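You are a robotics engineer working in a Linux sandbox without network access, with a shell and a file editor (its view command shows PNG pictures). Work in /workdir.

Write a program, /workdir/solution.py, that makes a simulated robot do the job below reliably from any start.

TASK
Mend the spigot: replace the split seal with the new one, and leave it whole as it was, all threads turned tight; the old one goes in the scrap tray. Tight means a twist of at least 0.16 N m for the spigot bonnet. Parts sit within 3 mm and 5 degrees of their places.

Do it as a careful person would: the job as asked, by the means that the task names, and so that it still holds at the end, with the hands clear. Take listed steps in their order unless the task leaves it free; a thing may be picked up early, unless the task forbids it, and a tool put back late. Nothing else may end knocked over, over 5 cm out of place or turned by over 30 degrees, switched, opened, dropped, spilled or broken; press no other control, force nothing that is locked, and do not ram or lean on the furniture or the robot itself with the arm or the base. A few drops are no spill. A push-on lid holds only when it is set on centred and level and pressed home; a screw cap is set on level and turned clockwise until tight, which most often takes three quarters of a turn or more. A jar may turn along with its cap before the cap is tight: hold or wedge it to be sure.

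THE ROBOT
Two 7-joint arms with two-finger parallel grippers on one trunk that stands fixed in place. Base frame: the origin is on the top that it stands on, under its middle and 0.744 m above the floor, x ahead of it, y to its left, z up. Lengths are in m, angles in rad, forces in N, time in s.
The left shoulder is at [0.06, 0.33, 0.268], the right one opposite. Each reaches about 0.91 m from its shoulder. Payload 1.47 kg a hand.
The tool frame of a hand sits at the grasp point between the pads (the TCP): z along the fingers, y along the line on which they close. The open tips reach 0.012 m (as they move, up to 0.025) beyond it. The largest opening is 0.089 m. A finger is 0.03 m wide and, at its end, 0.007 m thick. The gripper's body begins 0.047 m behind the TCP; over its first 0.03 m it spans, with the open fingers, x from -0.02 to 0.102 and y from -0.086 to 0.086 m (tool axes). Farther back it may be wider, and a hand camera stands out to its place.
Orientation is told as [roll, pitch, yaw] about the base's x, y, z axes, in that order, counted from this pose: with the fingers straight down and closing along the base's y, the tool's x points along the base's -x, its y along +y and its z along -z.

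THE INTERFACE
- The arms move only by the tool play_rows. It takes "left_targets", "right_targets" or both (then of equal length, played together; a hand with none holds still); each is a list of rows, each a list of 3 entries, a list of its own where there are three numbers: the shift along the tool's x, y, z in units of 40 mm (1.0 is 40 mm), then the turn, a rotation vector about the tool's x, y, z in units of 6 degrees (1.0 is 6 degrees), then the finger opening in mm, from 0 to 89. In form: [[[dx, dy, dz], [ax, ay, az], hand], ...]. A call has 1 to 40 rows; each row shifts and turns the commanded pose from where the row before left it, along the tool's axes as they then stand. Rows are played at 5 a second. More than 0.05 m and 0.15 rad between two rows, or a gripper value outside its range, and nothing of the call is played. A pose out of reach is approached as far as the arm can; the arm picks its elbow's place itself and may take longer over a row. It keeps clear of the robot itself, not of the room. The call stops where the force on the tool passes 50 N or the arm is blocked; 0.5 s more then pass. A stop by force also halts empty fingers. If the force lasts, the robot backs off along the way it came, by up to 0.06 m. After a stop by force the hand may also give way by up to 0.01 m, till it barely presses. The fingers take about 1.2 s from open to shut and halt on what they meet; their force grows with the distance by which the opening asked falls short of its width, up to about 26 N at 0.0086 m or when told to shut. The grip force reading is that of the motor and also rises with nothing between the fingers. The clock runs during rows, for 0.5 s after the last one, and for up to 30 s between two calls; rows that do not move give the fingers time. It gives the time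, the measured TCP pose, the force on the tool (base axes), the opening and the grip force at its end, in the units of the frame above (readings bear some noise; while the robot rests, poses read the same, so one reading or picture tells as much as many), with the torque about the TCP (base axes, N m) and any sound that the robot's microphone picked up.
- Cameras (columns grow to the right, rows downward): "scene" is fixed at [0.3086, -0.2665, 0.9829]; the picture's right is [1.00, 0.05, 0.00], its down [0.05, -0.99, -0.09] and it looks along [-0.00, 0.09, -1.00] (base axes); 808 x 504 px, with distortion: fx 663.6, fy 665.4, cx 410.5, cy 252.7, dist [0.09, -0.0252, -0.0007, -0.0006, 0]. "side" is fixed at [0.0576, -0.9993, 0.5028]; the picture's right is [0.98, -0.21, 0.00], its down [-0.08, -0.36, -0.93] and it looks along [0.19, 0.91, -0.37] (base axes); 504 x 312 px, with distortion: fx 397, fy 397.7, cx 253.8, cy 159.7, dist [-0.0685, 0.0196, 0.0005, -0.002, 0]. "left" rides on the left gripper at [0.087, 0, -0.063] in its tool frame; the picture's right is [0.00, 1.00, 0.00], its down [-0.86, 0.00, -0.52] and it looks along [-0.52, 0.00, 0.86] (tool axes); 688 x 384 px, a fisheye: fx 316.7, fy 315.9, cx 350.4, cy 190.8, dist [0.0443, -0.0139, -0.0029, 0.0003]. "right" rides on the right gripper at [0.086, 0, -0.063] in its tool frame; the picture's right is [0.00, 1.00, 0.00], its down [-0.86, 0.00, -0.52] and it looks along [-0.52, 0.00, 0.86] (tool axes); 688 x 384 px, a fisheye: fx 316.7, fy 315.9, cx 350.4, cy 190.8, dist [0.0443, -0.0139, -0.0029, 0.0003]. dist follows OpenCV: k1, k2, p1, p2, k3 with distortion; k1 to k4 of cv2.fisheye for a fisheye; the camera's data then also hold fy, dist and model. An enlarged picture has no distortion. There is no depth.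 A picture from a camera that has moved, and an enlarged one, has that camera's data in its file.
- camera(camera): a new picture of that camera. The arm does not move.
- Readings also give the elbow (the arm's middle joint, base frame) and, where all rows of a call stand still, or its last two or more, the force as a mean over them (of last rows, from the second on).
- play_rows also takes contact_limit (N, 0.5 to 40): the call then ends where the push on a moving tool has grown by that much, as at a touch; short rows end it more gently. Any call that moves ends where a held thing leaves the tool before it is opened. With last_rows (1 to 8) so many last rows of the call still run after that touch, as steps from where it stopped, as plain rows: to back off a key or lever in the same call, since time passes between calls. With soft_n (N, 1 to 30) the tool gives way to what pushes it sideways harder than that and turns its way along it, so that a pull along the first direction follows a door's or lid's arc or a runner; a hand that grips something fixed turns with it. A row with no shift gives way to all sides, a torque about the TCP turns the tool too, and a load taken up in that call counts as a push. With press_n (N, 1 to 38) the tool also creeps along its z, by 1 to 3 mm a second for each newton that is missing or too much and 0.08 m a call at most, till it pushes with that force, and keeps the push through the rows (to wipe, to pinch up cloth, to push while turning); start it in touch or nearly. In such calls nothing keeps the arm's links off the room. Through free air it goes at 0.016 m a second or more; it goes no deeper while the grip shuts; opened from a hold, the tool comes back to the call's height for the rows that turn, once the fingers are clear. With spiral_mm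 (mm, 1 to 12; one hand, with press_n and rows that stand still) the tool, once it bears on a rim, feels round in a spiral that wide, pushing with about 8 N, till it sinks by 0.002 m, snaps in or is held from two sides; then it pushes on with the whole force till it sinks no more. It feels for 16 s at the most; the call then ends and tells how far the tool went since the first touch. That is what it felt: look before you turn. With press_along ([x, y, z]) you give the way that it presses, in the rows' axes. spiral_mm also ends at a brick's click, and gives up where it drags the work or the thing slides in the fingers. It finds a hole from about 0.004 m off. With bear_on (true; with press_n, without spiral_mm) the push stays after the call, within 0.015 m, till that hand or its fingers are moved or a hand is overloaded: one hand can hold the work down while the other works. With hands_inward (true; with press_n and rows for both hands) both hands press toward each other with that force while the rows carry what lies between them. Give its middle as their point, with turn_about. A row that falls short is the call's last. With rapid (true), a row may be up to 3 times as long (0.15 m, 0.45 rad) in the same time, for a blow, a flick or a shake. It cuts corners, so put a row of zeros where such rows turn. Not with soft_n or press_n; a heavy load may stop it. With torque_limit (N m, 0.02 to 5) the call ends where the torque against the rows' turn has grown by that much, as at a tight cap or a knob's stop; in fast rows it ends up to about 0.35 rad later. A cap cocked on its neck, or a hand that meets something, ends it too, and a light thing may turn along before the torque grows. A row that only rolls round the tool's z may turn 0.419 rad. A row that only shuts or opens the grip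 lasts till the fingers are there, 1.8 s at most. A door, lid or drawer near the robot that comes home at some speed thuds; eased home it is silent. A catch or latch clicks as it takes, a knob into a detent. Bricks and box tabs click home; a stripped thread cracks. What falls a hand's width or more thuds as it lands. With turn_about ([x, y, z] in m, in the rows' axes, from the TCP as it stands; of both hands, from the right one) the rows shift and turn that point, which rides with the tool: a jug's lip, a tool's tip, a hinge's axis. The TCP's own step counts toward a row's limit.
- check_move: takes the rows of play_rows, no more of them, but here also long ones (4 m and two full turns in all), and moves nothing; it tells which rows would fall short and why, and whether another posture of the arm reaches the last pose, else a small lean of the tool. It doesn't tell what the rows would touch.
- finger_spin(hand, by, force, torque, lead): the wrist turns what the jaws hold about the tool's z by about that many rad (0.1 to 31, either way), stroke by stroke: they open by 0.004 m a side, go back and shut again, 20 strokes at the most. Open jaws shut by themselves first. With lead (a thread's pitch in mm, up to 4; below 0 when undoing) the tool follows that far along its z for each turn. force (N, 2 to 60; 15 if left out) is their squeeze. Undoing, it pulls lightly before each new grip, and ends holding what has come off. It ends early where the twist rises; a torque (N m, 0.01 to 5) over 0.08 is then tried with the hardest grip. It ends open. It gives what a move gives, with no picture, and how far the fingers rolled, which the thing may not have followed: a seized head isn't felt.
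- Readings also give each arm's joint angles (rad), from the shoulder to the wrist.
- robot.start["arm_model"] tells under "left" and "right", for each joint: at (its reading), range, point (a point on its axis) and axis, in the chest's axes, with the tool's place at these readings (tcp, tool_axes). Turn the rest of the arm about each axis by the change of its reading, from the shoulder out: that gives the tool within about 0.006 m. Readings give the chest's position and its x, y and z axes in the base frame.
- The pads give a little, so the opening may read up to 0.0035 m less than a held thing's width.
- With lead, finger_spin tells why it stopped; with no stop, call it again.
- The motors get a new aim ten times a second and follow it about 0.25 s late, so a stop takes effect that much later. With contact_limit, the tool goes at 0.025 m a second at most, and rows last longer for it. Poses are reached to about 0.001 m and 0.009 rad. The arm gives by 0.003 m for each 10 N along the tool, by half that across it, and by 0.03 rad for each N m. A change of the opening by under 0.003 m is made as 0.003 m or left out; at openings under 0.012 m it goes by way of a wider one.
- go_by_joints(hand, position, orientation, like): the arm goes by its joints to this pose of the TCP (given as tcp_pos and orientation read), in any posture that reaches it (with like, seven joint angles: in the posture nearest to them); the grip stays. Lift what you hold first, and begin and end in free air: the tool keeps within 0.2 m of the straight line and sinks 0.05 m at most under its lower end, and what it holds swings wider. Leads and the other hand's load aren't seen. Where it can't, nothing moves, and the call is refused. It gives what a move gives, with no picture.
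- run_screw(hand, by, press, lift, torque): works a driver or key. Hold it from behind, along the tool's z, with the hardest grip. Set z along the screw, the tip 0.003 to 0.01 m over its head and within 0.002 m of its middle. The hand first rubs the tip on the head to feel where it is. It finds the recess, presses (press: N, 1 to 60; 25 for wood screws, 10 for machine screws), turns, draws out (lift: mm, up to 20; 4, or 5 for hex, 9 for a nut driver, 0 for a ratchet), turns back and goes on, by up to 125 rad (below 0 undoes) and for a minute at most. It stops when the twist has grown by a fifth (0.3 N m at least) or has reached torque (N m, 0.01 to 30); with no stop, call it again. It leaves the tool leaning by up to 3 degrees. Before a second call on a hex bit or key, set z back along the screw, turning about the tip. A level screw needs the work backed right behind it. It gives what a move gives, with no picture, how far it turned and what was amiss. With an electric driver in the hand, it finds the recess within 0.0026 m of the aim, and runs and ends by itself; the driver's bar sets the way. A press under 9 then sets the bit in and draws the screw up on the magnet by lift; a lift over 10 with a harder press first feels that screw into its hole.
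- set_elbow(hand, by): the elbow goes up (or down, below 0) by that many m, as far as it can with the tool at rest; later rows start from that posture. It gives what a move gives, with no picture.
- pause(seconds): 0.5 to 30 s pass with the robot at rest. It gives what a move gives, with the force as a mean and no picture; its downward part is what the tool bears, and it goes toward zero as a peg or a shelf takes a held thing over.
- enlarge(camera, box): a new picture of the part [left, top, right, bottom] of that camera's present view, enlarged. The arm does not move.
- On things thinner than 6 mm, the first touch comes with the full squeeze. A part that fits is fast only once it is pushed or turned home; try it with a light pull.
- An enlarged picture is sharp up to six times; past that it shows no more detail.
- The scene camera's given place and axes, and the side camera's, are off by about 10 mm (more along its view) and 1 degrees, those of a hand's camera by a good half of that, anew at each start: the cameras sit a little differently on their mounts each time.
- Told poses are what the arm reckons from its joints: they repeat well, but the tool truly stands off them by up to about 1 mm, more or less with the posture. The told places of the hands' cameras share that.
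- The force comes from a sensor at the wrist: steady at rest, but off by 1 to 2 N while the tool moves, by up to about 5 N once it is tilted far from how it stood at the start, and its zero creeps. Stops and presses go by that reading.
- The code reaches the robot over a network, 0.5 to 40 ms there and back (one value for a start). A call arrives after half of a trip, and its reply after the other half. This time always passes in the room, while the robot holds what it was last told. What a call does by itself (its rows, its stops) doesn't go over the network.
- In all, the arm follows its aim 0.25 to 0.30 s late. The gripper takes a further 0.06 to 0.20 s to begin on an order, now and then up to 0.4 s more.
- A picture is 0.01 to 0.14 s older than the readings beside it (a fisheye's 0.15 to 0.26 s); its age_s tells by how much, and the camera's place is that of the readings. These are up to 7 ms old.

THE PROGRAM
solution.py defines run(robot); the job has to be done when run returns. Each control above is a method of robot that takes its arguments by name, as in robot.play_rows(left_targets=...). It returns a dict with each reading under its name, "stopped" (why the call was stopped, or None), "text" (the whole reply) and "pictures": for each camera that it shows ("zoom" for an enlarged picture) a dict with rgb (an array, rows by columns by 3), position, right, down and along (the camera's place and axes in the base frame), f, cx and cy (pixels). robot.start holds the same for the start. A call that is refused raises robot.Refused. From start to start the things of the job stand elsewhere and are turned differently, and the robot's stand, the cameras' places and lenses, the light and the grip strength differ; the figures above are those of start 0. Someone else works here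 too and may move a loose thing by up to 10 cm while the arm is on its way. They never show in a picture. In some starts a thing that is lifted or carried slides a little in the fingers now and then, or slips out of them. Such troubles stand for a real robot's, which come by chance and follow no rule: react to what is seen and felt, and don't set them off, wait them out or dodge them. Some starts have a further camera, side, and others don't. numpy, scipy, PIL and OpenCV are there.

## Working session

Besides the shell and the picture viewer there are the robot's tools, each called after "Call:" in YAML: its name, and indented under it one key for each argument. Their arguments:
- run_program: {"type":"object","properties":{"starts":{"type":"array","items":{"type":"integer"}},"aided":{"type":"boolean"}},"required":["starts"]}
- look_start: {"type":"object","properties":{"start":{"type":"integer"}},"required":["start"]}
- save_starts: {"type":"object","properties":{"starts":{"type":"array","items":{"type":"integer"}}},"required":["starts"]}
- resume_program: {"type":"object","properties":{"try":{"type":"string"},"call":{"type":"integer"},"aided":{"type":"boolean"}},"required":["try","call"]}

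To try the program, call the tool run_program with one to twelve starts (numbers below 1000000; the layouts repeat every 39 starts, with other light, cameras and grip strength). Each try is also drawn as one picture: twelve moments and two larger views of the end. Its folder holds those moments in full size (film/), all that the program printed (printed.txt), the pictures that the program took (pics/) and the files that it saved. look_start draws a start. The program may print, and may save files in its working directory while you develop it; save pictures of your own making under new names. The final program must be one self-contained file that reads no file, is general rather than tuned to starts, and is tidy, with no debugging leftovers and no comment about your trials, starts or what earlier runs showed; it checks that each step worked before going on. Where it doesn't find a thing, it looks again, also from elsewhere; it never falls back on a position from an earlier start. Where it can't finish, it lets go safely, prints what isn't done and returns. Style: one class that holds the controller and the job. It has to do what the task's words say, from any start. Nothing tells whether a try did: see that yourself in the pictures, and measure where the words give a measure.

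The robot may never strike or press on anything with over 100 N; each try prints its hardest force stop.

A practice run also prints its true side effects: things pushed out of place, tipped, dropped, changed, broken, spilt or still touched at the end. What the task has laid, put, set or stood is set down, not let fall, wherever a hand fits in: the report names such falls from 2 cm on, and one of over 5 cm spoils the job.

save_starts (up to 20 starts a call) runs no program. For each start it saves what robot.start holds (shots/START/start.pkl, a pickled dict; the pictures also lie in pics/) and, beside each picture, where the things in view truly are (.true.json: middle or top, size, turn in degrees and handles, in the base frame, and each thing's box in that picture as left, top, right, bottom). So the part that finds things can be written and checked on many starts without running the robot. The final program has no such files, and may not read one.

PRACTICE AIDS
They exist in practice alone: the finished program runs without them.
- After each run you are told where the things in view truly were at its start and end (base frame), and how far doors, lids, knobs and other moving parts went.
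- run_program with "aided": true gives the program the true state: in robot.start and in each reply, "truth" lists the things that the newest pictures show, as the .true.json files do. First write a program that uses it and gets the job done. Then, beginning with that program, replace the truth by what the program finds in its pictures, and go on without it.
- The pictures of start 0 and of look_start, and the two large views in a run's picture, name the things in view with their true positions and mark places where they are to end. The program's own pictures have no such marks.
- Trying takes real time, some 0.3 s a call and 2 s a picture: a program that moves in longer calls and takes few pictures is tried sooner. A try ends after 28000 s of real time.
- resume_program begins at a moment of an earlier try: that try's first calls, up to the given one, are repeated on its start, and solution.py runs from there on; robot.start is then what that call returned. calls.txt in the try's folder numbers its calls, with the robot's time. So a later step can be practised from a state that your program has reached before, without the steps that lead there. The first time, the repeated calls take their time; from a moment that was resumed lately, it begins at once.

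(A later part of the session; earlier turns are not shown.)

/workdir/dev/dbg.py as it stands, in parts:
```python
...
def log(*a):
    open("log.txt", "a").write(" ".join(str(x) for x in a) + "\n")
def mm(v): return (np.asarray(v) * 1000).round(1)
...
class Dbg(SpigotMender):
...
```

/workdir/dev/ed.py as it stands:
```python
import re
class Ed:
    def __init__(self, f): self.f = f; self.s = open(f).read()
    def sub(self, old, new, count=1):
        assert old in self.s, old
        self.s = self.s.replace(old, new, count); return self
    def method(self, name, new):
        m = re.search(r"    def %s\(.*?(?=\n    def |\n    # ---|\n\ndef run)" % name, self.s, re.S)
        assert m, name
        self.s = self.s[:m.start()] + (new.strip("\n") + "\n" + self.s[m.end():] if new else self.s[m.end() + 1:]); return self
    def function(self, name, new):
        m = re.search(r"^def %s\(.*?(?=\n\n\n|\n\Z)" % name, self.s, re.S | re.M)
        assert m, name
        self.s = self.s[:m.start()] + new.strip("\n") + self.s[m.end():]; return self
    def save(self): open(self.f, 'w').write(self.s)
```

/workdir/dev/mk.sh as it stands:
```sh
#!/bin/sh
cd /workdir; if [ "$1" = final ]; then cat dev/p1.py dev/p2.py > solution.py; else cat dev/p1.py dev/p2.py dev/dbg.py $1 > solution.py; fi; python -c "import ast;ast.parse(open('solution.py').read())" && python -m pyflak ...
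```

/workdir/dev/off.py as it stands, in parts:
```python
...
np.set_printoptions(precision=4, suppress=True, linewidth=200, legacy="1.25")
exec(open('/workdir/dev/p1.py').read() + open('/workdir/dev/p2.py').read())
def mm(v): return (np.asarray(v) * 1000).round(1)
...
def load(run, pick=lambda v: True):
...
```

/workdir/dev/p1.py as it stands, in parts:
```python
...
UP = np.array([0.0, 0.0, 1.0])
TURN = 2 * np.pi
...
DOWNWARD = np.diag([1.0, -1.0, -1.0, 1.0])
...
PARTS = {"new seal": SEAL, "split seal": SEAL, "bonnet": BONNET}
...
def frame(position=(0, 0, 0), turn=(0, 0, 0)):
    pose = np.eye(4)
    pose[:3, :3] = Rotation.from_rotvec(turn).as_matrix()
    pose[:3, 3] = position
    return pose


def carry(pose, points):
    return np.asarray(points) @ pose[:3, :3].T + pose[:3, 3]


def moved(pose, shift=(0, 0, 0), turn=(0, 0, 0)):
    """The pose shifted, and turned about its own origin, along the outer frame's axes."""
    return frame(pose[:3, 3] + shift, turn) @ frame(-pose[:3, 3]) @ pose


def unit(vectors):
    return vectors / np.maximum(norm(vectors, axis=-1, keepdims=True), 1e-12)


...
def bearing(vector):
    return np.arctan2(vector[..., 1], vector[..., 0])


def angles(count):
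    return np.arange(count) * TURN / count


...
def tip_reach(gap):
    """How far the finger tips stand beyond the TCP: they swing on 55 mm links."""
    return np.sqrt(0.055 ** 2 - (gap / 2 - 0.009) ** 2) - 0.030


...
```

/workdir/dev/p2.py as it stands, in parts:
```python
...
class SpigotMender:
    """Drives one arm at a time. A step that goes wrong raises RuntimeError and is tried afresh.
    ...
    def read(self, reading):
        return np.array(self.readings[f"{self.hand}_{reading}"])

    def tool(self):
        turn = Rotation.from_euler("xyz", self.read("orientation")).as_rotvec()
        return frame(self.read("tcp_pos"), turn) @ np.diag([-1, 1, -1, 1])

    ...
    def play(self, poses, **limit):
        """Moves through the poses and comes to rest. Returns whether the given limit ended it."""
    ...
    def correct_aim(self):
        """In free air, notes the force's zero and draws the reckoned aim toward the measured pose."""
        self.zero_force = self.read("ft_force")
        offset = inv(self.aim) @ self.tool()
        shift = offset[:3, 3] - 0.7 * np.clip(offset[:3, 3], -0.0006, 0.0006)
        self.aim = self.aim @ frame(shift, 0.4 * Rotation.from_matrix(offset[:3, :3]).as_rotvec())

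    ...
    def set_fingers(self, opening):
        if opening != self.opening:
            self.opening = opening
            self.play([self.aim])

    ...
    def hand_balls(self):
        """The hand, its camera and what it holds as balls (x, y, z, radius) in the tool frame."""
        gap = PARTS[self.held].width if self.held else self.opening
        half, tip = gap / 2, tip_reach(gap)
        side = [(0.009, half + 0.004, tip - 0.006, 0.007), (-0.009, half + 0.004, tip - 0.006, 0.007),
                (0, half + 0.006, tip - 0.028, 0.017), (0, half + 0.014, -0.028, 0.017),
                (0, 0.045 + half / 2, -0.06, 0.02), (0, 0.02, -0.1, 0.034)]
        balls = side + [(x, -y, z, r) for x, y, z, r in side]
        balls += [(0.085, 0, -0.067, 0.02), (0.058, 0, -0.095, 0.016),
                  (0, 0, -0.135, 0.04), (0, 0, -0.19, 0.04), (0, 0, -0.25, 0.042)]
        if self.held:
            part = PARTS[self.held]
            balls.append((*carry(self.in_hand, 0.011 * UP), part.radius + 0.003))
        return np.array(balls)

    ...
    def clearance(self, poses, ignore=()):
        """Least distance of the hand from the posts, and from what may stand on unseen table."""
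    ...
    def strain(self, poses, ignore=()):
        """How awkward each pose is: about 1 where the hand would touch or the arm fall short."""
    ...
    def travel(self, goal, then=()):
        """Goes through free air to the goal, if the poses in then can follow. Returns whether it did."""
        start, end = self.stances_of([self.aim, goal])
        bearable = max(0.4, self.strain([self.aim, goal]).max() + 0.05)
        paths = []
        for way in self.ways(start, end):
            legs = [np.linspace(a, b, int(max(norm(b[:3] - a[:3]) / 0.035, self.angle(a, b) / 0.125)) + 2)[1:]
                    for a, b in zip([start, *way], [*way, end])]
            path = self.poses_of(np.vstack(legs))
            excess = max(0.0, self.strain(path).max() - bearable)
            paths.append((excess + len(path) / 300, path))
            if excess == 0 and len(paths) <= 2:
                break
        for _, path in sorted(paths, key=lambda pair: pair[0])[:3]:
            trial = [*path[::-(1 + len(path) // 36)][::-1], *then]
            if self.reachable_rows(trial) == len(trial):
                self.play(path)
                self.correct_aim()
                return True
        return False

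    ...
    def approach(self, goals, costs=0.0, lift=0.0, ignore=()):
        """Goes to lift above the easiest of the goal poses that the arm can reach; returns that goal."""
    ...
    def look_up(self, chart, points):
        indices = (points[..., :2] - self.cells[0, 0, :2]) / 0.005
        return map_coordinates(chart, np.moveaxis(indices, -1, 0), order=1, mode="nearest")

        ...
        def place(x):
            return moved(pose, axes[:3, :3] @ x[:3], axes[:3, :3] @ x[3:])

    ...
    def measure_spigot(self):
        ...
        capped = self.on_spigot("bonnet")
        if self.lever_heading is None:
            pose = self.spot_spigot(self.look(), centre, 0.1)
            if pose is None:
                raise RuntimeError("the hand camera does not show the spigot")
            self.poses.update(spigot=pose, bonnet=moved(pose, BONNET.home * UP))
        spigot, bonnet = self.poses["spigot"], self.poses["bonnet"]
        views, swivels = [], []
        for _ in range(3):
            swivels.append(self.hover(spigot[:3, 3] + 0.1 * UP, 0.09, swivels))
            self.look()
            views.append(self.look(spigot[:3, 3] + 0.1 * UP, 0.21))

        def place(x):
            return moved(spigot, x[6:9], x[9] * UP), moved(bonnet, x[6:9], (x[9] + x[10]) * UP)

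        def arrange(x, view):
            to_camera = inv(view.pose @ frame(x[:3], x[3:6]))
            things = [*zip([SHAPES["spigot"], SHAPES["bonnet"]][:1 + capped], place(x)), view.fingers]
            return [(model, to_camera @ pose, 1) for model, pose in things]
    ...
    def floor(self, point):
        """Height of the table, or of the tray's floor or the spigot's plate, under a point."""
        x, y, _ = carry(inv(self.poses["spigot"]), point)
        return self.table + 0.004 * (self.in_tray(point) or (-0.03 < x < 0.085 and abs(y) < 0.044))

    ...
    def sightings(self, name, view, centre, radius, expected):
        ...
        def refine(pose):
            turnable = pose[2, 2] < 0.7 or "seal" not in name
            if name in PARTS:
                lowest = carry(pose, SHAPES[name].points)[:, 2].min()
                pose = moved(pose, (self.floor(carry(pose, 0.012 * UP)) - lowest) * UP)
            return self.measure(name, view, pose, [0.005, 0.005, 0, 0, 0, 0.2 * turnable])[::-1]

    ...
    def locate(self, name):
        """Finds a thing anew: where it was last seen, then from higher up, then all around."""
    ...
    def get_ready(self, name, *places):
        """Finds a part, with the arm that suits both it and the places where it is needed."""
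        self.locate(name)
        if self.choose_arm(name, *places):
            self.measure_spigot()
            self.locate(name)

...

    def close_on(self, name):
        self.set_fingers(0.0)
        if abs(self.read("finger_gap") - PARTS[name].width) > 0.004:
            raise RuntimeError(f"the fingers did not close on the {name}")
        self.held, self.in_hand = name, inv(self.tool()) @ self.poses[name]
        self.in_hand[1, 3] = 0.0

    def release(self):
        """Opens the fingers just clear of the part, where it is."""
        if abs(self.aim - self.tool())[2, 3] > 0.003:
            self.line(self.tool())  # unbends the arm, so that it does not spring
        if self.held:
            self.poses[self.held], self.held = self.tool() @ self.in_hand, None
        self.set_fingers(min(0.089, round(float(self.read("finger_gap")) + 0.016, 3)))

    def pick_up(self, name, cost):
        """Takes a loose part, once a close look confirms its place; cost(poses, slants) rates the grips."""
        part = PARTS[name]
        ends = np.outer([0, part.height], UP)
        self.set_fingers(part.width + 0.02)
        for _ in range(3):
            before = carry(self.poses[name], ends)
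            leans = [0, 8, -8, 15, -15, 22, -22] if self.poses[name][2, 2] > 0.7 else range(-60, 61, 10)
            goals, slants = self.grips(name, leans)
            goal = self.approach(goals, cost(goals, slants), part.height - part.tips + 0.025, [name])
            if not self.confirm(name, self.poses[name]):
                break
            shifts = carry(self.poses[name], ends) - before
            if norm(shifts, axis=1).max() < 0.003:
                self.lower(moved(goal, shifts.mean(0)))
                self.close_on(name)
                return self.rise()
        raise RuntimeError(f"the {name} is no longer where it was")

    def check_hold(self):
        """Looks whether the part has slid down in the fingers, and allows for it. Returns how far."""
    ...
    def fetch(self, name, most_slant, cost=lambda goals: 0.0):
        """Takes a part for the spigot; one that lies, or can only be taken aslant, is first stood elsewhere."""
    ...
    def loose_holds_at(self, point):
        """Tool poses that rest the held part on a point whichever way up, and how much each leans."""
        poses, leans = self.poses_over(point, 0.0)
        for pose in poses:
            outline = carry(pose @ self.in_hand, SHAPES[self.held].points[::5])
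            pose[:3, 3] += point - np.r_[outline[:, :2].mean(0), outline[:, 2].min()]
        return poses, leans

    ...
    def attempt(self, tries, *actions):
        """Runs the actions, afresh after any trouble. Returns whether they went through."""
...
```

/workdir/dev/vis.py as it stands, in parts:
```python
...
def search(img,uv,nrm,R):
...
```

```bash
cd /workdir && cat > tmp/e.py <<'E'
import sys; sys.path.insert(0,'dev')
from ed import Ed
e=Ed('dev/p2.py')
e.method('grips','''
    def grips(self, name, leans=(0,), endwise=False):
        """Tool poses that take the part as it stands or lies, and how far each is off the part's axis."""
        pose, part = self.poses[name], PARTS[name]
        turns = np.radians([70, 90, 110, -70, -90, -110] if endwise else [0, 180])
        headings = bearing(pose[:3, 2]) + turns if lies(pose) else bearing(pose[:3, 0]) + angles(48)
        poses, slants = [], []
        for heading, lean in product(headings, np.radians(leans)):
            turn = frame(turn=heading * UP) @ DOWNWARD @ frame(turn=(0, lean, 0))
            slant = np.arccos(np.clip(-turn[:3, 2] @ pose[:3, 2], -1, 1))
            tips = carry(pose, ((part.tips_lying if lies(pose) else part.tips) + 0.015 * np.sin(slant)) * UP)
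            if endwise:
                tips = carry(pose, part.height / 2 * UP) + 0.015 * turn[:3, 2]
            if lies(pose):
                tips[2] = self.floor(tips) + 0.003 + 0.015 * abs(np.sin(lean))
            poses.append(moved(turn, tips) @ frame(-tip_reach(part.width) * UP))
            slants.append(slant)
        return np.array(poses), np.array(slants)

    def open_for(self, name):
        """Opens the fingers for a loose part and returns the grips: by its ends, if it lies in a cramped place."""
        self.set_fingers(PARTS[name].width + 0.02)
        if not lies(self.poses[name]):
            return self.grips(name, [0, 8, -8, 15, -15, 22, -22])
        across, endwise = (self.grips(name, range(-60, 61, 10), way) for way in (False, True))
        gain = self.strain(across[0], [name]).min() - self.strain(endwise[0], [name]).min()
        if gain < (0.6 if self.setbacks < 3 else -0.6):
            return across
        self.set_fingers(PARTS[name].height + 0.02)
        return endwise
''')
e.sub('''        self.set_fingers(part.width + 0.02)
        for _ in range(3):
            before = carry(self.poses[name], ends)
            leans = [0, 8, -8, 15, -15, 22, -22] if self.poses[name][2, 2] > 0.7 else range(-60, 61, 10)
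            goals, slants = self.grips(name, leans)
''','''        for _ in range(3):
            before = carry(self.poses[name], ends)
            goals, slants = self.open_for(name)
''')
e.method('close_on','''
    def close_on(self, name):
        self.set_fingers(0.0)
        part, in_hand = PARTS[name], inv(self.tool()) @ self.poses[name]
        if abs(self.read("finger_gap") - (part.height if abs(in_hand[1, 2]) > 0.7 else part.width)) > 0.004:
            raise RuntimeError(f"the fingers did not close on the {name}")
        in_hand[1, 3] = -in_hand[1, 2] * part.height / 2  # the fingers centre the part
        self.held, self.in_hand = name, in_hand
''')
e.sub('''gap = PARTS[self.held].width if self.held else self.opening''','''gap = self.read("finger_gap") if self.held else self.opening''')
e.sub('''turnable = pose[2, 2] < 0.7 or''','''turnable = lies(pose) or''')
e.save()
Ed('dev/p1.py').sub('''def unit(vectors):''','''def lies(pose):
    return pose[2, 2] < 0.7


def unit(vectors):''').save()
E
python tmp/e.py && dev/mk.sh
cat > tmp/mc.py <<'E'
exec(open('/workdir/dev/off.py').read())
rng=np.random.default_rng(0); res=[]
runs={}
for r in sorted(glob.glob('runs/02[3-9]*')): runs[int(r.split('start')[1])%39]=r
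for s,r in sorted(runs.items()):
    d=pickle.load(open(r+'/dbg.pkl','rb'))
    if 'shoulders' not in d: continue
    vs=[v for v in d['views'] if 'split seal' in v['poses'] and 'new seal' in v['poses'] and 'tray' in v['poses']]
    if not vs: continue
    v=vs[0]
    m=SpigotMender.__new__(SpigotMender); m.poses=dict(v['poses']); m.held=None; m.table=v['table']; m.shoulders=d['shoulders']; m.room=d['room']; m.cells=d['origin'][None,None]; m.setbacks=0
    p0=m.poses['new seal'][:3,3]; n=0
    while n<12:
        a=rng.uniform(0,TURN); p=p0+rng.uniform(.04,.11)*np.array([np.cos(a),np.sin(a),0])
        posts=m.posts(['new seal'])
        if (norm(posts[:,:2]-p[:2],axis=1)-posts[:,2]).min()<0.008 or m.look_up(m.room,p[None])[0]<0.01: continue
        n+=1; row=[s,*p[:2]]
        ly=frame(p,rng.uniform(0,TURN)*UP)@frame([-0.02,0,0.0095],(0,1.505,0))
        for pose,leans,end in ((frame(p),[0,8,-8,15,-15,22,-22],False),(frame(p),[0,15,-15,30,-30,45,-45],False),(ly,range(-60,61,10),False),(ly,range(-60,61,10),True)):
            m.poses['new seal']=pose; m.opening=0.063 if end else 0.032
            g=m.grips('new seal',leans,end)[0]; best=(9,0)
            for m.hand,m.flipped in [(v['hand'],v['flipped'])]:
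                c=np.maximum(m.strain(g,['new seal']),m.strain(frame(0.04*UP)@g,['new seal'])); best=min(best,(c.min(),m.clearance(g[[c.argmin()]],['new seal'])[0]))
            row+=best
        res.append(row)
res=np.array(res); np.save('tmp/mc.npy',res)
for nm,c in (('stand22',res[:,3]),('stand45',res[:,5]),('across',res[:,7]),('endwise',res[:,9]),('either',np.minimum(res[:,7],res[:,9]))):
    print(nm,[f"{(c>t).mean():.3f}" for t in (0.5,1,1.5,2.5)])
print(len(res)); print(res[(np.minimum(res[:,7],res[:,9])>1.2)|(res[:,3]>1.2)].round(3))
E
python tmp/mc.py
```

```text
1455 solution.py
stand22 ['0.105', '0.039', '0.017', '0.007']
stand45 ['0.064', '0.020', '0.007', '0.002']
across ['0.424', '0.277', '0.174', '0.069']
endwise ['0.397', '0.250', '0.179', '0.066']
either ['0.238', '0.113', '0.061', '0.010']
408
[[ 2.     0.229 -0.154  0.636  0.005  0.459  0.008  2.092 -0.011  1.901 -0.009]
 [ 4.     0.172 -0.293  0.173  0.015  0.173  0.015  2.714 -0.016  3.017 -0.018]
 [ 4.     0.267 -0.281  1.028 -0.     1.271 -0.003  1.879 -0.009  1.574 -0.006]
 [ 4.     0.277 -0.29   0.627  0.008  0.644  0.005  2.209 -0.012  3.006 -0.018]
 [ 4.     0.216 -0.281  0.373  0.01   0.485  0.008  1.448 -0.005  2.007 -0.01 ]
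 [ 5.     0.143 -0.483  1.873  0.015  0.701  0.008  1.049 -0.001  7.338 -0.019]
 [ 5.     0.069 -0.427  7.534 -0.023  7.534 -0.023  7.118 -0.006  9.     0.   ]
 [ 5.     0.155 -0.379  0.917  0.004  0.638  0.005  2.304  0.005  1.937 -0.007]
 [ 5.     0.232 -0.486  2.019  0.027  0.     0.04   2.501  0.007  1.566  0.01 ]
 [ 5.     0.247 -0.501  3.698  0.014  0.068  0.022  2.626 -0.002  5.936 -0.017]
 [ 5.     0.278 -0.461  1.2    0.053  0.     0.053  0.     0.026  4.056  0.01 ]
 [ 5.     0.213 -0.478  1.315  0.027  0.     0.04   0.541  0.025  2.919  0.01 ]
 [ 6.     0.295 -0.259  0.456  0.008  0.456  0.008  1.773 -0.008  3.1   -0.019]
 [ 7.     0.264 -0.194  1.688 -0.007  1.939 -0.006  2.144 -0.012  1.819 -0.009]
 [10.     0.235 -0.039  0.605  0.006  0.539  0.007  2.497 -0.015  1.279 -0.003]
 [12.     0.336 -0.367  0.262  0.016  0.064  0.019  1.745 -0.007  3.624 -0.023]
 [12.     0.152 -0.393  1.33   0.003  0.47   0.008  3.786 -0.002  1.712 -0.008]
 [12.     0.267 -0.444  0.457  0.019  0.     0.025  2.609 -0.004  1.605 -0.007]
 [14.     0.151 -0.299  0.602  0.006  0.386  0.009  1.248 -0.003  4.327 -0.027]
 [14.     0.252 -0.134  0.281  0.012  0.141  0.016  2.122 -0.011  1.68  -0.007]
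 [15.     0.148 -0.393  1.583 -0.001  0.654  0.005  5.414 -0.031  3.65  -0.012]
 [15.     0.187 -0.402  0.512  0.007  0.107  0.017  2.408 -0.014  2.72  -0.015]
 [15.     0.264 -0.316  0.585  0.007  0.625  0.005  2.946 -0.016  2.034 -0.011]
 [18.     0.147 -0.308  0.956  0.001  1.041 -0.001  2.413 -0.014  5.497 -0.034]
 [18.     0.163 -0.365  0.56   0.007  0.361  0.01   1.301 -0.004  2.563 -0.012]
 [18.     0.229 -0.197  1.479 -0.005  1.559 -0.006  0.49   0.007  2.565 -0.015]
 [18.     0.127 -0.248  0.62   0.005  0.694  0.004  1.921 -0.009  2.679 -0.016]
 [19.     0.27  -0.148  0.923  0.001  0.677  0.004  2.129 -0.011  2.746 -0.016]
 [25.     0.234 -0.242  0.008  0.023  0.024  0.021  1.21  -0.002  1.647 -0.007]
 [25.     0.186 -0.383  0.058  0.019  0.     0.026  1.87  -0.001  2.051 -0.011]
 [27.     0.158 -0.297  0.269  0.012  0.18   0.014  1.42  -0.005  1.801 -0.009]
 [28.     0.084 -0.24   1.243 -0.001  0.913  0.003  2.76  -0.017  1.431 -0.005]
 [28.     0.158 -0.133  0.124  0.016  0.106  0.017  1.284 -0.003  1.456 -0.005]
 [30.     0.117 -0.4    3.044 -0.019  1.209 -0.002  0.67   0.005  2.296 -0.013]
 [31.     0.319 -0.374  0.053  0.019  0.     0.025  1.712 -0.008  2.251 -0.013]
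 [31.     0.36  -0.363  0.024  0.021  0.     0.027  1.677 -0.006  1.66  -0.007]
 [34.     0.162 -0.371  0.593  0.006  0.378  0.01   1.53  -0.006  1.605  0.015]
 [36.     0.195 -0.354  0.353  0.01   0.018  0.022  1.454 -0.005  2.163 -0.001]
 [38.     0.416 -0.281  0.103  0.017  0.003  0.024  1.757 -0.008  3.715 -0.021]]
```

Call:
run_program:
  starts: [36]
  aided: true

```text
start 36: the program ran to its end; ended at 332 s after 235 calls; force stops 0; side effects: none; picture: runs/030_start36/film.png
truly, at the start (base frame, m): new seal middle [0.19, -0.291, 0.018], turned -70.0 degrees; spigot bonnet middle [0.241, -0.147, 0.1], turned -81.0 degrees; scrap tray top [0.146, 0.009, 0.001], turned 123.0 degrees; leaflet middle [0.539, -0.081, 0.129], turned -75.0 degrees; portion ring middle [0.365, 0.165, 0.004], turned -81.0 degrees; scrap tray middle [0.146, 0.009, 0.008], turned -57.0 degrees; pump plunger middle [0.421, 0.26, 0.049], turned -81.0 degrees; collar nut middle [0.323, 0.24, 0.008], turned -81.0 degrees; pump head middle [0.227, 0.205, 0.012], turned 9.0 degrees
truly, at the end (base frame, m): new seal middle [0.242, -0.147, 0.076], turned -84.0 degrees; spigot bonnet middle [0.241, -0.147, 0.1], turned -81.0 degrees; split seal middle [0.148, 0.01, 0.022], turned -85.0 degrees; scrap tray top [0.146, 0.008, 0.001], turned 123.0 degrees; scrap tray middle [0.146, 0.008, 0.008], turned -57.0 degrees; pump head middle [0.227, 0.205, 0.012], turned 9.0 degrees; portion ring middle [0.365, 0.165, 0.004], turned -81.0 degrees; collar nut middle [0.323, 0.24, 0.008], turned -81.0 degrees; valve ball middle [0.193, 0.331, 0.01], turned -81.0 degrees
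Trouble: the new seal is no longer where it was
The spigot is mended.
```

```bash
cd /workdir && grep -n -A28 '^seat_new_seal' runs/030_start36/log.txt | cut -c1-200 | head -34
```

```text
119:seat_new_seal
120-locate new seal
121-   #116 t=165.1 n=11  xy=[ 190.  -288.7] h=198.7 sw=1.40 ln=0.01 F=[0.2, 0.2, 0.0] Tz=0.0 gap=28.5 gf=0.1 
122-   #117 sight new seal r=0.3 [0.82] [ 190.6 -289.5   -3.6] tilt 0 ERR [ 0.6  1.5 -0.1] yaw 70 truetilt 0 0.0s
123-   #118 sight new seal r=0.04 [0.77, 0.77, 0.22, 0.2] [ 190.1 -289.7   -3.6] tilt 0 ERR [ 0.1  1.3 -0.1] yaw 70 truetilt 0 0.5s
124-choose_arm new seal spigot spigot
125-   -> choose_arm 0.0
126-pick_up new seal
127-   #119 t=167.0 n=3  xy=[ 190.  -288.8] h=198.7 sw=1.40 ln=0.01 F=[0.1, 0.1, 0.3] Tz=-0.01 gap=32.5 gf=0.0 
128-   #121 t=168.8 n=6  xy=[ 189.7 -290.1] h=92.6 sw=1.36 ln=0.00 F=[0.0, 0.0, 0.2] Tz=-0.01 gap=32.5 gf=0.1 
129-   #122 sight new seal r=0.04 [0.48, 0.17, 0.13, 0.12] [ 225.2 -338.6   -3.6] tilt 0 ERR [-5.8 12.4 -1.1] yaw 93 truetilt 0 0.5s
130-!! pick_up the new seal is no longer where it was
131-!! seat_new_seal the new seal is no longer where it was
132-   #124 t=171.6 n=8  xy=[ 190.1 -289.8] h=175.0 sw=1.36 ln=0.00 F=[-0.1, 0.0, 0.1] Tz=-0.01 gap=32.5 gf=0.1 
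133:seat_new_seal
134-locate new seal
135-   #126 t=172.9 n=3  xy=[ 190.1 -290. ] h=199.7 sw=1.40 ln=0.00 F=[0.1, 0.2, 0.1] Tz=-0.01 gap=32.5 gf=0.1 
136-   #127 sight new seal r=0.3 [0.65, 0.62, 0.38, 0.3] [ 268.7 -201.     5.9] tilt 86 ERR [ 57.7 155.4 -10.6] yaw 105 truetilt 0 1.4s
137-   #128 sight new seal r=0.04 [0.45, 0.45, 0.29, 0.2] [ 267.8 -201.     5.9] tilt 86 ERR [ 56.8 155.3 -10.6] yaw 105 truetilt 0 0.6s
138-   #129 sight new seal r=0.04 [0.83] [ 232.2 -351.3   -3.6] tilt 0 ERR [ 0.2  0.7 -0.1] yaw 93 truetilt 0 0.0s
139-choose_arm new seal spigot spigot
140-   -> choose_arm 0.0
141-pick_up new seal
142-   #131 t=178.2 n=12  xy=[ 233.8 -348.1] h=95.3 sw=2.37 ln=0.14 F=[0.2, 0.2, 0.3] Tz=-0.01 gap=32.5 gf=0.0 
143-   #132 sight new seal r=0.04 [0.83] [ 231.9 -351.4   -3.6] tilt 0 ERR [-0.1  0.6 -0.1] yaw 93 truetilt 0 0.0s
144-   #133 t=180.9 n=10 {'contact_limit': 6} xy=[ 233.2 -348.6] h=55.5 sw=2.36 ln=0.13 F=[0.1, 0.2, 0.3] Tz=0.0 gap=32.5 gf=0.0 
145-   #134 t=182.7 n=3  xy=[ 233.4 -348.6] h=55.8 sw=2.36 ln=0.14 F=[0.2, 0.0, 0.7] Tz=0.0 gap=11.5 gf=28.1 
146-   #136 t=185.2 n=10  xy=[ 233.6 -349.3] h=175.4 sw=2.37 ln=0.14 F=[0.1, 0.0, 0.1] Tz=-0.01 gap=11.5 gf=28.0 
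147-   #138 t=187.4 n=8  xy=[ 242.3 -144.2] h=173.6 sw=2.38 ln=0.15 F=[0.1, -0.2, 0.3] Tz=-0.01 gap=11.5 gf=28.2 
148-enter
149-   #139 hold new seal slide 0.0 TRUE-shift [-0.8  0.3 -0.1] tilt 0
150-   #140 t=189.6 n=7 {'contact_limit': 6} xy=[ 242.4 -144. ] h=149.1 sw=2.38 ln=0.15 F=[0.1, -0.1, 0.4] Tz=0.0 gap=11.5 gf=27.8 
151-   #141 t=193.4 n=40 {'contact_limit': 5} xy=[ 242.5 -144.8] h=136.5 sw=2.38 ln=0.15 F=[0.2, -0.2, -0.1] Tz=-0.01 gap=11.5 gf=28.1 STOP17 
152-   #142 t=194.8 n=4  xy=[ 242.6 -144.9] h=136.4 sw=2.38 ln=0.15 F=[-1.0, 2.6, 5.8] Tz=-0.01 gap=11.5 gf=27.4 
```

```bash
cd /workdir && cat > tmp/e.py <<'E'
import sys; sys.path.insert(0,'dev')
from ed import Ed
e=Ed('dev/p2.py')
e.sub("[0, 8, -8, 15, -15, 22, -22])","np.linspace(-37.5, 37.5, 11))")
e.sub('''                self.play(path)
                self.correct_aim()
''','''                if self.play(path, **({"contact_limit": 9} if self.clearance(path).min() < 0 else {})):
                    raise RuntimeError("the hand touched something on its way")
                self.correct_aim()
''')
e.save()
E
python tmp/e.py
cat > dev/h_drop.py <<'E'

NAME, COUNT = "bonnet", 5
def _run(self):
    if not self.attempt(3, self.survey): return
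    sp = self.poses["spigot"][:3, 3]
    rng = np.random.default_rng(int(1e5 * sp[0]) % 1000)
    self.attempt(2, lambda: self.locate("tray"))
    if NAME == "bonnet" and not self.attempt(4, self.let_go, self.take_off_bonnet): return
    p0 = self.poses[NAME][:3, 3].copy()
    def get():
        self.get_ready(NAME, "spigot", "spigot"); self.fetch(NAME, 0.05 if NAME == "bonnet" else 0.42); self.check_hold()
    for k in range(COUNT + 1):
        n0 = Dbg.n
        ok = self.attempt(6, self.let_go, get)
        log("RESULT", k, ok, Dbg.n - n0)
        if not ok or k == COUNT: break
        for _ in range(200):
            a = rng.uniform(0, TURN); p = p0 + rng.uniform(0.0, 0.1) * np.array([np.cos(a), np.sin(a), 0])
            posts = self.posts(); d = (norm(posts[:, :2] - p[:2], axis=1) - posts[:, 2]).min()
            if (0.03 if NAME == "bonnet" else 0.015) < d < (0.1 if NAME == "bonnet" else 0.04) and self.look_up(self.room, p[None])[0] > 0.04: break
        poses, leans = self.loose_holds_at(p + (0.06 if NAME == "bonnet" else 0.04) * UP)
        try: self.approach(poses[leans > 0.5], 0.3 * rng.random((leans > 0.5).sum()))
        except RuntimeError: pass
        self.held = None; self.poses[NAME] = frame([*self.aim[:2, 3], self.table]); self.release(); log("DROP", mm(p))
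    self.attempt(2, self.let_go); self.attempt(2, self.withdraw)
Dbg.run = _run
E
dev/mk.sh dev/h_drop.py
cat > dev/sum2.sh <<'E'
#!/bin/sh
for r in "$@"; do echo "== $r"; python - "$r" <<'P'
import re,sys
L=open(sys.argv[1]+'/log.txt').read().split('\n'); o=[]; last=''
for i,l in enumerate(L):
    if ' hold ' in l: o.append('hold '+' '.join(l.split('slide')[1].replace('TRUE-shift','').split()))
    elif l.startswith('RESULT'): o.append(l+'\n')
    elif l.startswith('set_down'): o.append('set ln='+[x for k in L[i:i+3] for x in re.findall(r'ln=([\d.]+)',k)][0])
    elif '-> choose_arm 1' in l: o.append('ARM')
    elif 'gf=2' in l and 'gf=0' in last: o.append('grip'+re.findall(r'gap=([\d.]+)',l)[0]+'/'+re.findall(r'ln=([\d.]+)',l)[0])
    elif ' sight ' in l and 'r=0.3' not in l:
        m=re.search(r'tilt (\d+) ERR \[(.*?)\].*truetilt (\w+)',l)
        o.append(l.split()[0]+l.split('sight ')[1][0]+re.findall(r'\[([\d.]*)',l)[0]+(' t%s/%s e%.0f'%(m[1],m[3],sum(float(x)**2 for x in m[2].split())**.5) if m else ''))
    elif l.startswith('!!') or 'Error' in l: o.append(l[:70])
    if 'gf=' in l: last=l
print(' | '.join(o))
P
done
E
chmod +x dev/sum2.sh
```

```text
1482 solution.py
```

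Call:
run_program:
  starts: [0,22,26,30]
  aided: true

```text
start 0: the program ran to its end; ended at 670 s after 627 calls; force stops 0; side effects: none; picture: runs/031_start0/film.png
truly, at the start (base frame, m): new seal middle [0.325, -0.323, 0.018], turned 71.0 degrees; spigot bonnet middle [0.26, -0.196, 0.1], turned -81.0 degrees; scrap tray top [0.201, -0.321, 0.0], turned -156.0 degrees; leaflet middle [0.498, -0.128, 0.129], turned -63.0 degrees; portion ring middle [0.38, 0.118, 0.003], turned -81.0 degrees
truly, at the end (base frame, m): new seal middle [0.325, -0.323, 0.018], turned 71.0 degrees; spigot bonnet middle [0.26, -0.093, 0.014], turned 28.0 degrees; split seal middle [0.26, -0.196, 0.076], turned -81.0 degrees; scrap tray top [0.201, -0.321, 0.0], turned -156.0 degrees; leaflet middle [0.522, -0.079, 0.129], turned -74.0 degrees; pump head middle [0.242, 0.157, 0.011], turned 9.0 degrees; scrap tray middle [0.201, -0.321, 0.007], turned 24.0 degrees; portion ring middle [0.38, 0.118, 0.003], turned -81.0 degrees; collar nut middle [0.337, 0.192, 0.008], turned -81.0 degrees; pump plunger middle [0.435, 0.214, 0.048], turned -81.0 degrees
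Trouble: the bonnet is no longer where it was
Trouble: the bonnet is no longer where it was
Trouble: the bonnet is nowhere to be seen
Trouble: the bonnet is nowhere to be seen
Trouble: the bonnet is nowhere to be seen
Trouble: the arm finds no free way to the place
Trouble: the arm finds no free way to the place

start 22: the program ran to its end; ended at 846 s after 418 calls; force stops 0; side effects: none; picture: runs/031_start22/film.png
truly, at the start (base frame, m): new seal middle [0.203, -0.098, 0.016], turned 17.0 degrees; spigot bonnet middle [0.26, -0.17, 0.098], turned -86.0 degrees; scrap tray top [0.177, -0.01, -0.001], turned 83.0 degrees; leaflet middle [0.555, -0.125, 0.127], turned -85.0 degrees; portion ring middle [0.41, 0.131, 0.002], turned -86.0 degrees; pump plunger middle [0.474, 0.221, 0.047], turned -86.0 degrees; scrap tray middle [0.177, -0.01, 0.006], turned -97.0 degrees; collar nut middle [0.374, 0.209, 0.006], turned -86.0 degrees
truly, at the end (base frame, m): new seal middle [0.203, -0.098, 0.016], turned 17.0 degrees; spigot bonnet middle [0.224, 0.077, 0.012], turned -134.0 degrees; split seal middle [0.26, -0.17, 0.074], turned -86.0 degrees; scrap tray top [0.177, -0.01, -0.001], turned 83.0 degrees; leaflet middle [0.555, -0.125, 0.127], turned -85.0 degrees; scrap tray middle [0.177, -0.01, 0.006], turned -97.0 degrees; letter tile middle [0.22, 0.695, 0.002], turned -84.0 degrees; letter tile middle [0.293, 0.7, 0.002], turned -81.0 degrees
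Trouble: the bonnet is no longer where it was
Trouble: the bonnet is nowhere to be seen
Trouble: the bonnet is nowhere to be seen
Trouble: the bonnet is no longer where it was
Trouble: the bonnet is nowhere to be seen
Trouble: the bonnet is nowhere to be seen
Trouble: the bonnet is nowhere to be seen

start 26: the program ran to its end; ended at 959 s after 720 calls; force stops 0; side effects: none; picture: runs/031_start26/film.png
truly, at the start (base frame, m): new seal middle [0.292, -0.325, 0.018], turned 91.0 degrees; spigot bonnet middle [0.237, -0.173, 0.1], turned -87.0 degrees; scrap tray top [0.112, -0.106, 0.0], turned 68.0 degrees; leaflet middle [0.491, -0.146, 0.129], turned -77.0 degrees; portion ring middle [0.39, 0.126, 0.003], turned -87.0 degrees; pump plunger middle [0.455, 0.215, 0.048], turned -87.0 degrees; collar nut middle [0.356, 0.204, 0.008], turned -87.0 degrees; pump head middle [0.257, 0.179, 0.011], turned 3.0 degrees
truly, at the end (base frame, m): new seal middle [0.292, -0.325, 0.018], turned 91.0 degrees; spigot bonnet middle [0.178, -0.044, 0.013], turned -88.0 degrees; split seal middle [0.237, -0.173, 0.076], turned -87.0 degrees; scrap tray top [0.112, -0.106, 0.0], turned 68.0 degrees; scrap tray middle [0.112, -0.106, 0.007], turned -112.0 degrees
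Trouble: the bonnet is nowhere to be seen
Trouble: the bonnet is nowhere to be seen
Trouble: the bonnet is nowhere to be seen
Trouble: the bonnet is nowhere to be seen
Trouble: the bonnet is nowhere to be seen
Trouble: the bonnet is nowhere to be seen

start 30: the program ran to its end; ended at 611 s after 387 calls; force stops 0; side effects: none; picture: runs/031_start30/film.png
truly, at the start (base frame, m): new seal middle [0.197, -0.461, 0.02], turned 109.0 degrees; spigot bonnet middle [0.29, -0.38, 0.102], turned -77.0 degrees; scrap tray top [0.337, -0.219, 0.003], turned 80.0 degrees; pump plunger middle [0.436, 0.041, 0.051], turned -77.0 degrees; portion ring middle [0.388, -0.058, 0.006], turned -77.0 degrees; collar nut middle [0.34, 0.013, 0.01], turned -77.0 degrees; pump head middle [0.247, -0.03, 0.014], turned 13.0 degrees; scrap tray middle [0.337, -0.219, 0.01], turned -100.0 degrees; leaflet middle [0.583, -0.264, 0.131], turned -76.0 degrees; syrup server middle [0.32, 0.141, 0.049], turned -77.0 degrees; valve ball middle [0.203, 0.093, 0.012], turned -77.0 degrees; ball rest middle [0.198, 0.113, 0.003], turned -77.0 degrees; valve ball middle [0.194, 0.132, 0.012], turned -77.0 degrees; leaflet middle [0.601, 0.208, 0.131], turned -77.0 degrees
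truly, at the end (base frame, m): new seal middle [0.197, -0.461, 0.02], turned 109.0 degrees; spigot bonnet middle [0.285, -0.564, 0.012], turned 148.0 degrees; split seal middle [0.29, -0.38, 0.078], turned -77.0 degrees; scrap tray top [0.337, -0.219, 0.003], turned 80.0 degrees; pump cylinder middle [0.368, 0.286, 0.05], turned -77.0 degrees; pump spring middle [0.341, 0.357, 0.021], turned -77.0 degrees; leaflet middle [0.601, 0.208, 0.131], turned -77.0 degrees; syrup server middle [0.32, 0.141, 0.049], turned -77.0 degrees; server lid middle [0.223, 0.288, 0.014], turned -77.0 degrees
Trouble: the bonnet cannot be taken from above
Trouble: the bonnet cannot be taken from above
Trouble: the bonnet cannot be taken from above
Trouble: the fingers did not close on the bonnet
Trouble: the fingers did not close on the bonnet
Trouble: the bonnet is no longer where it was
```

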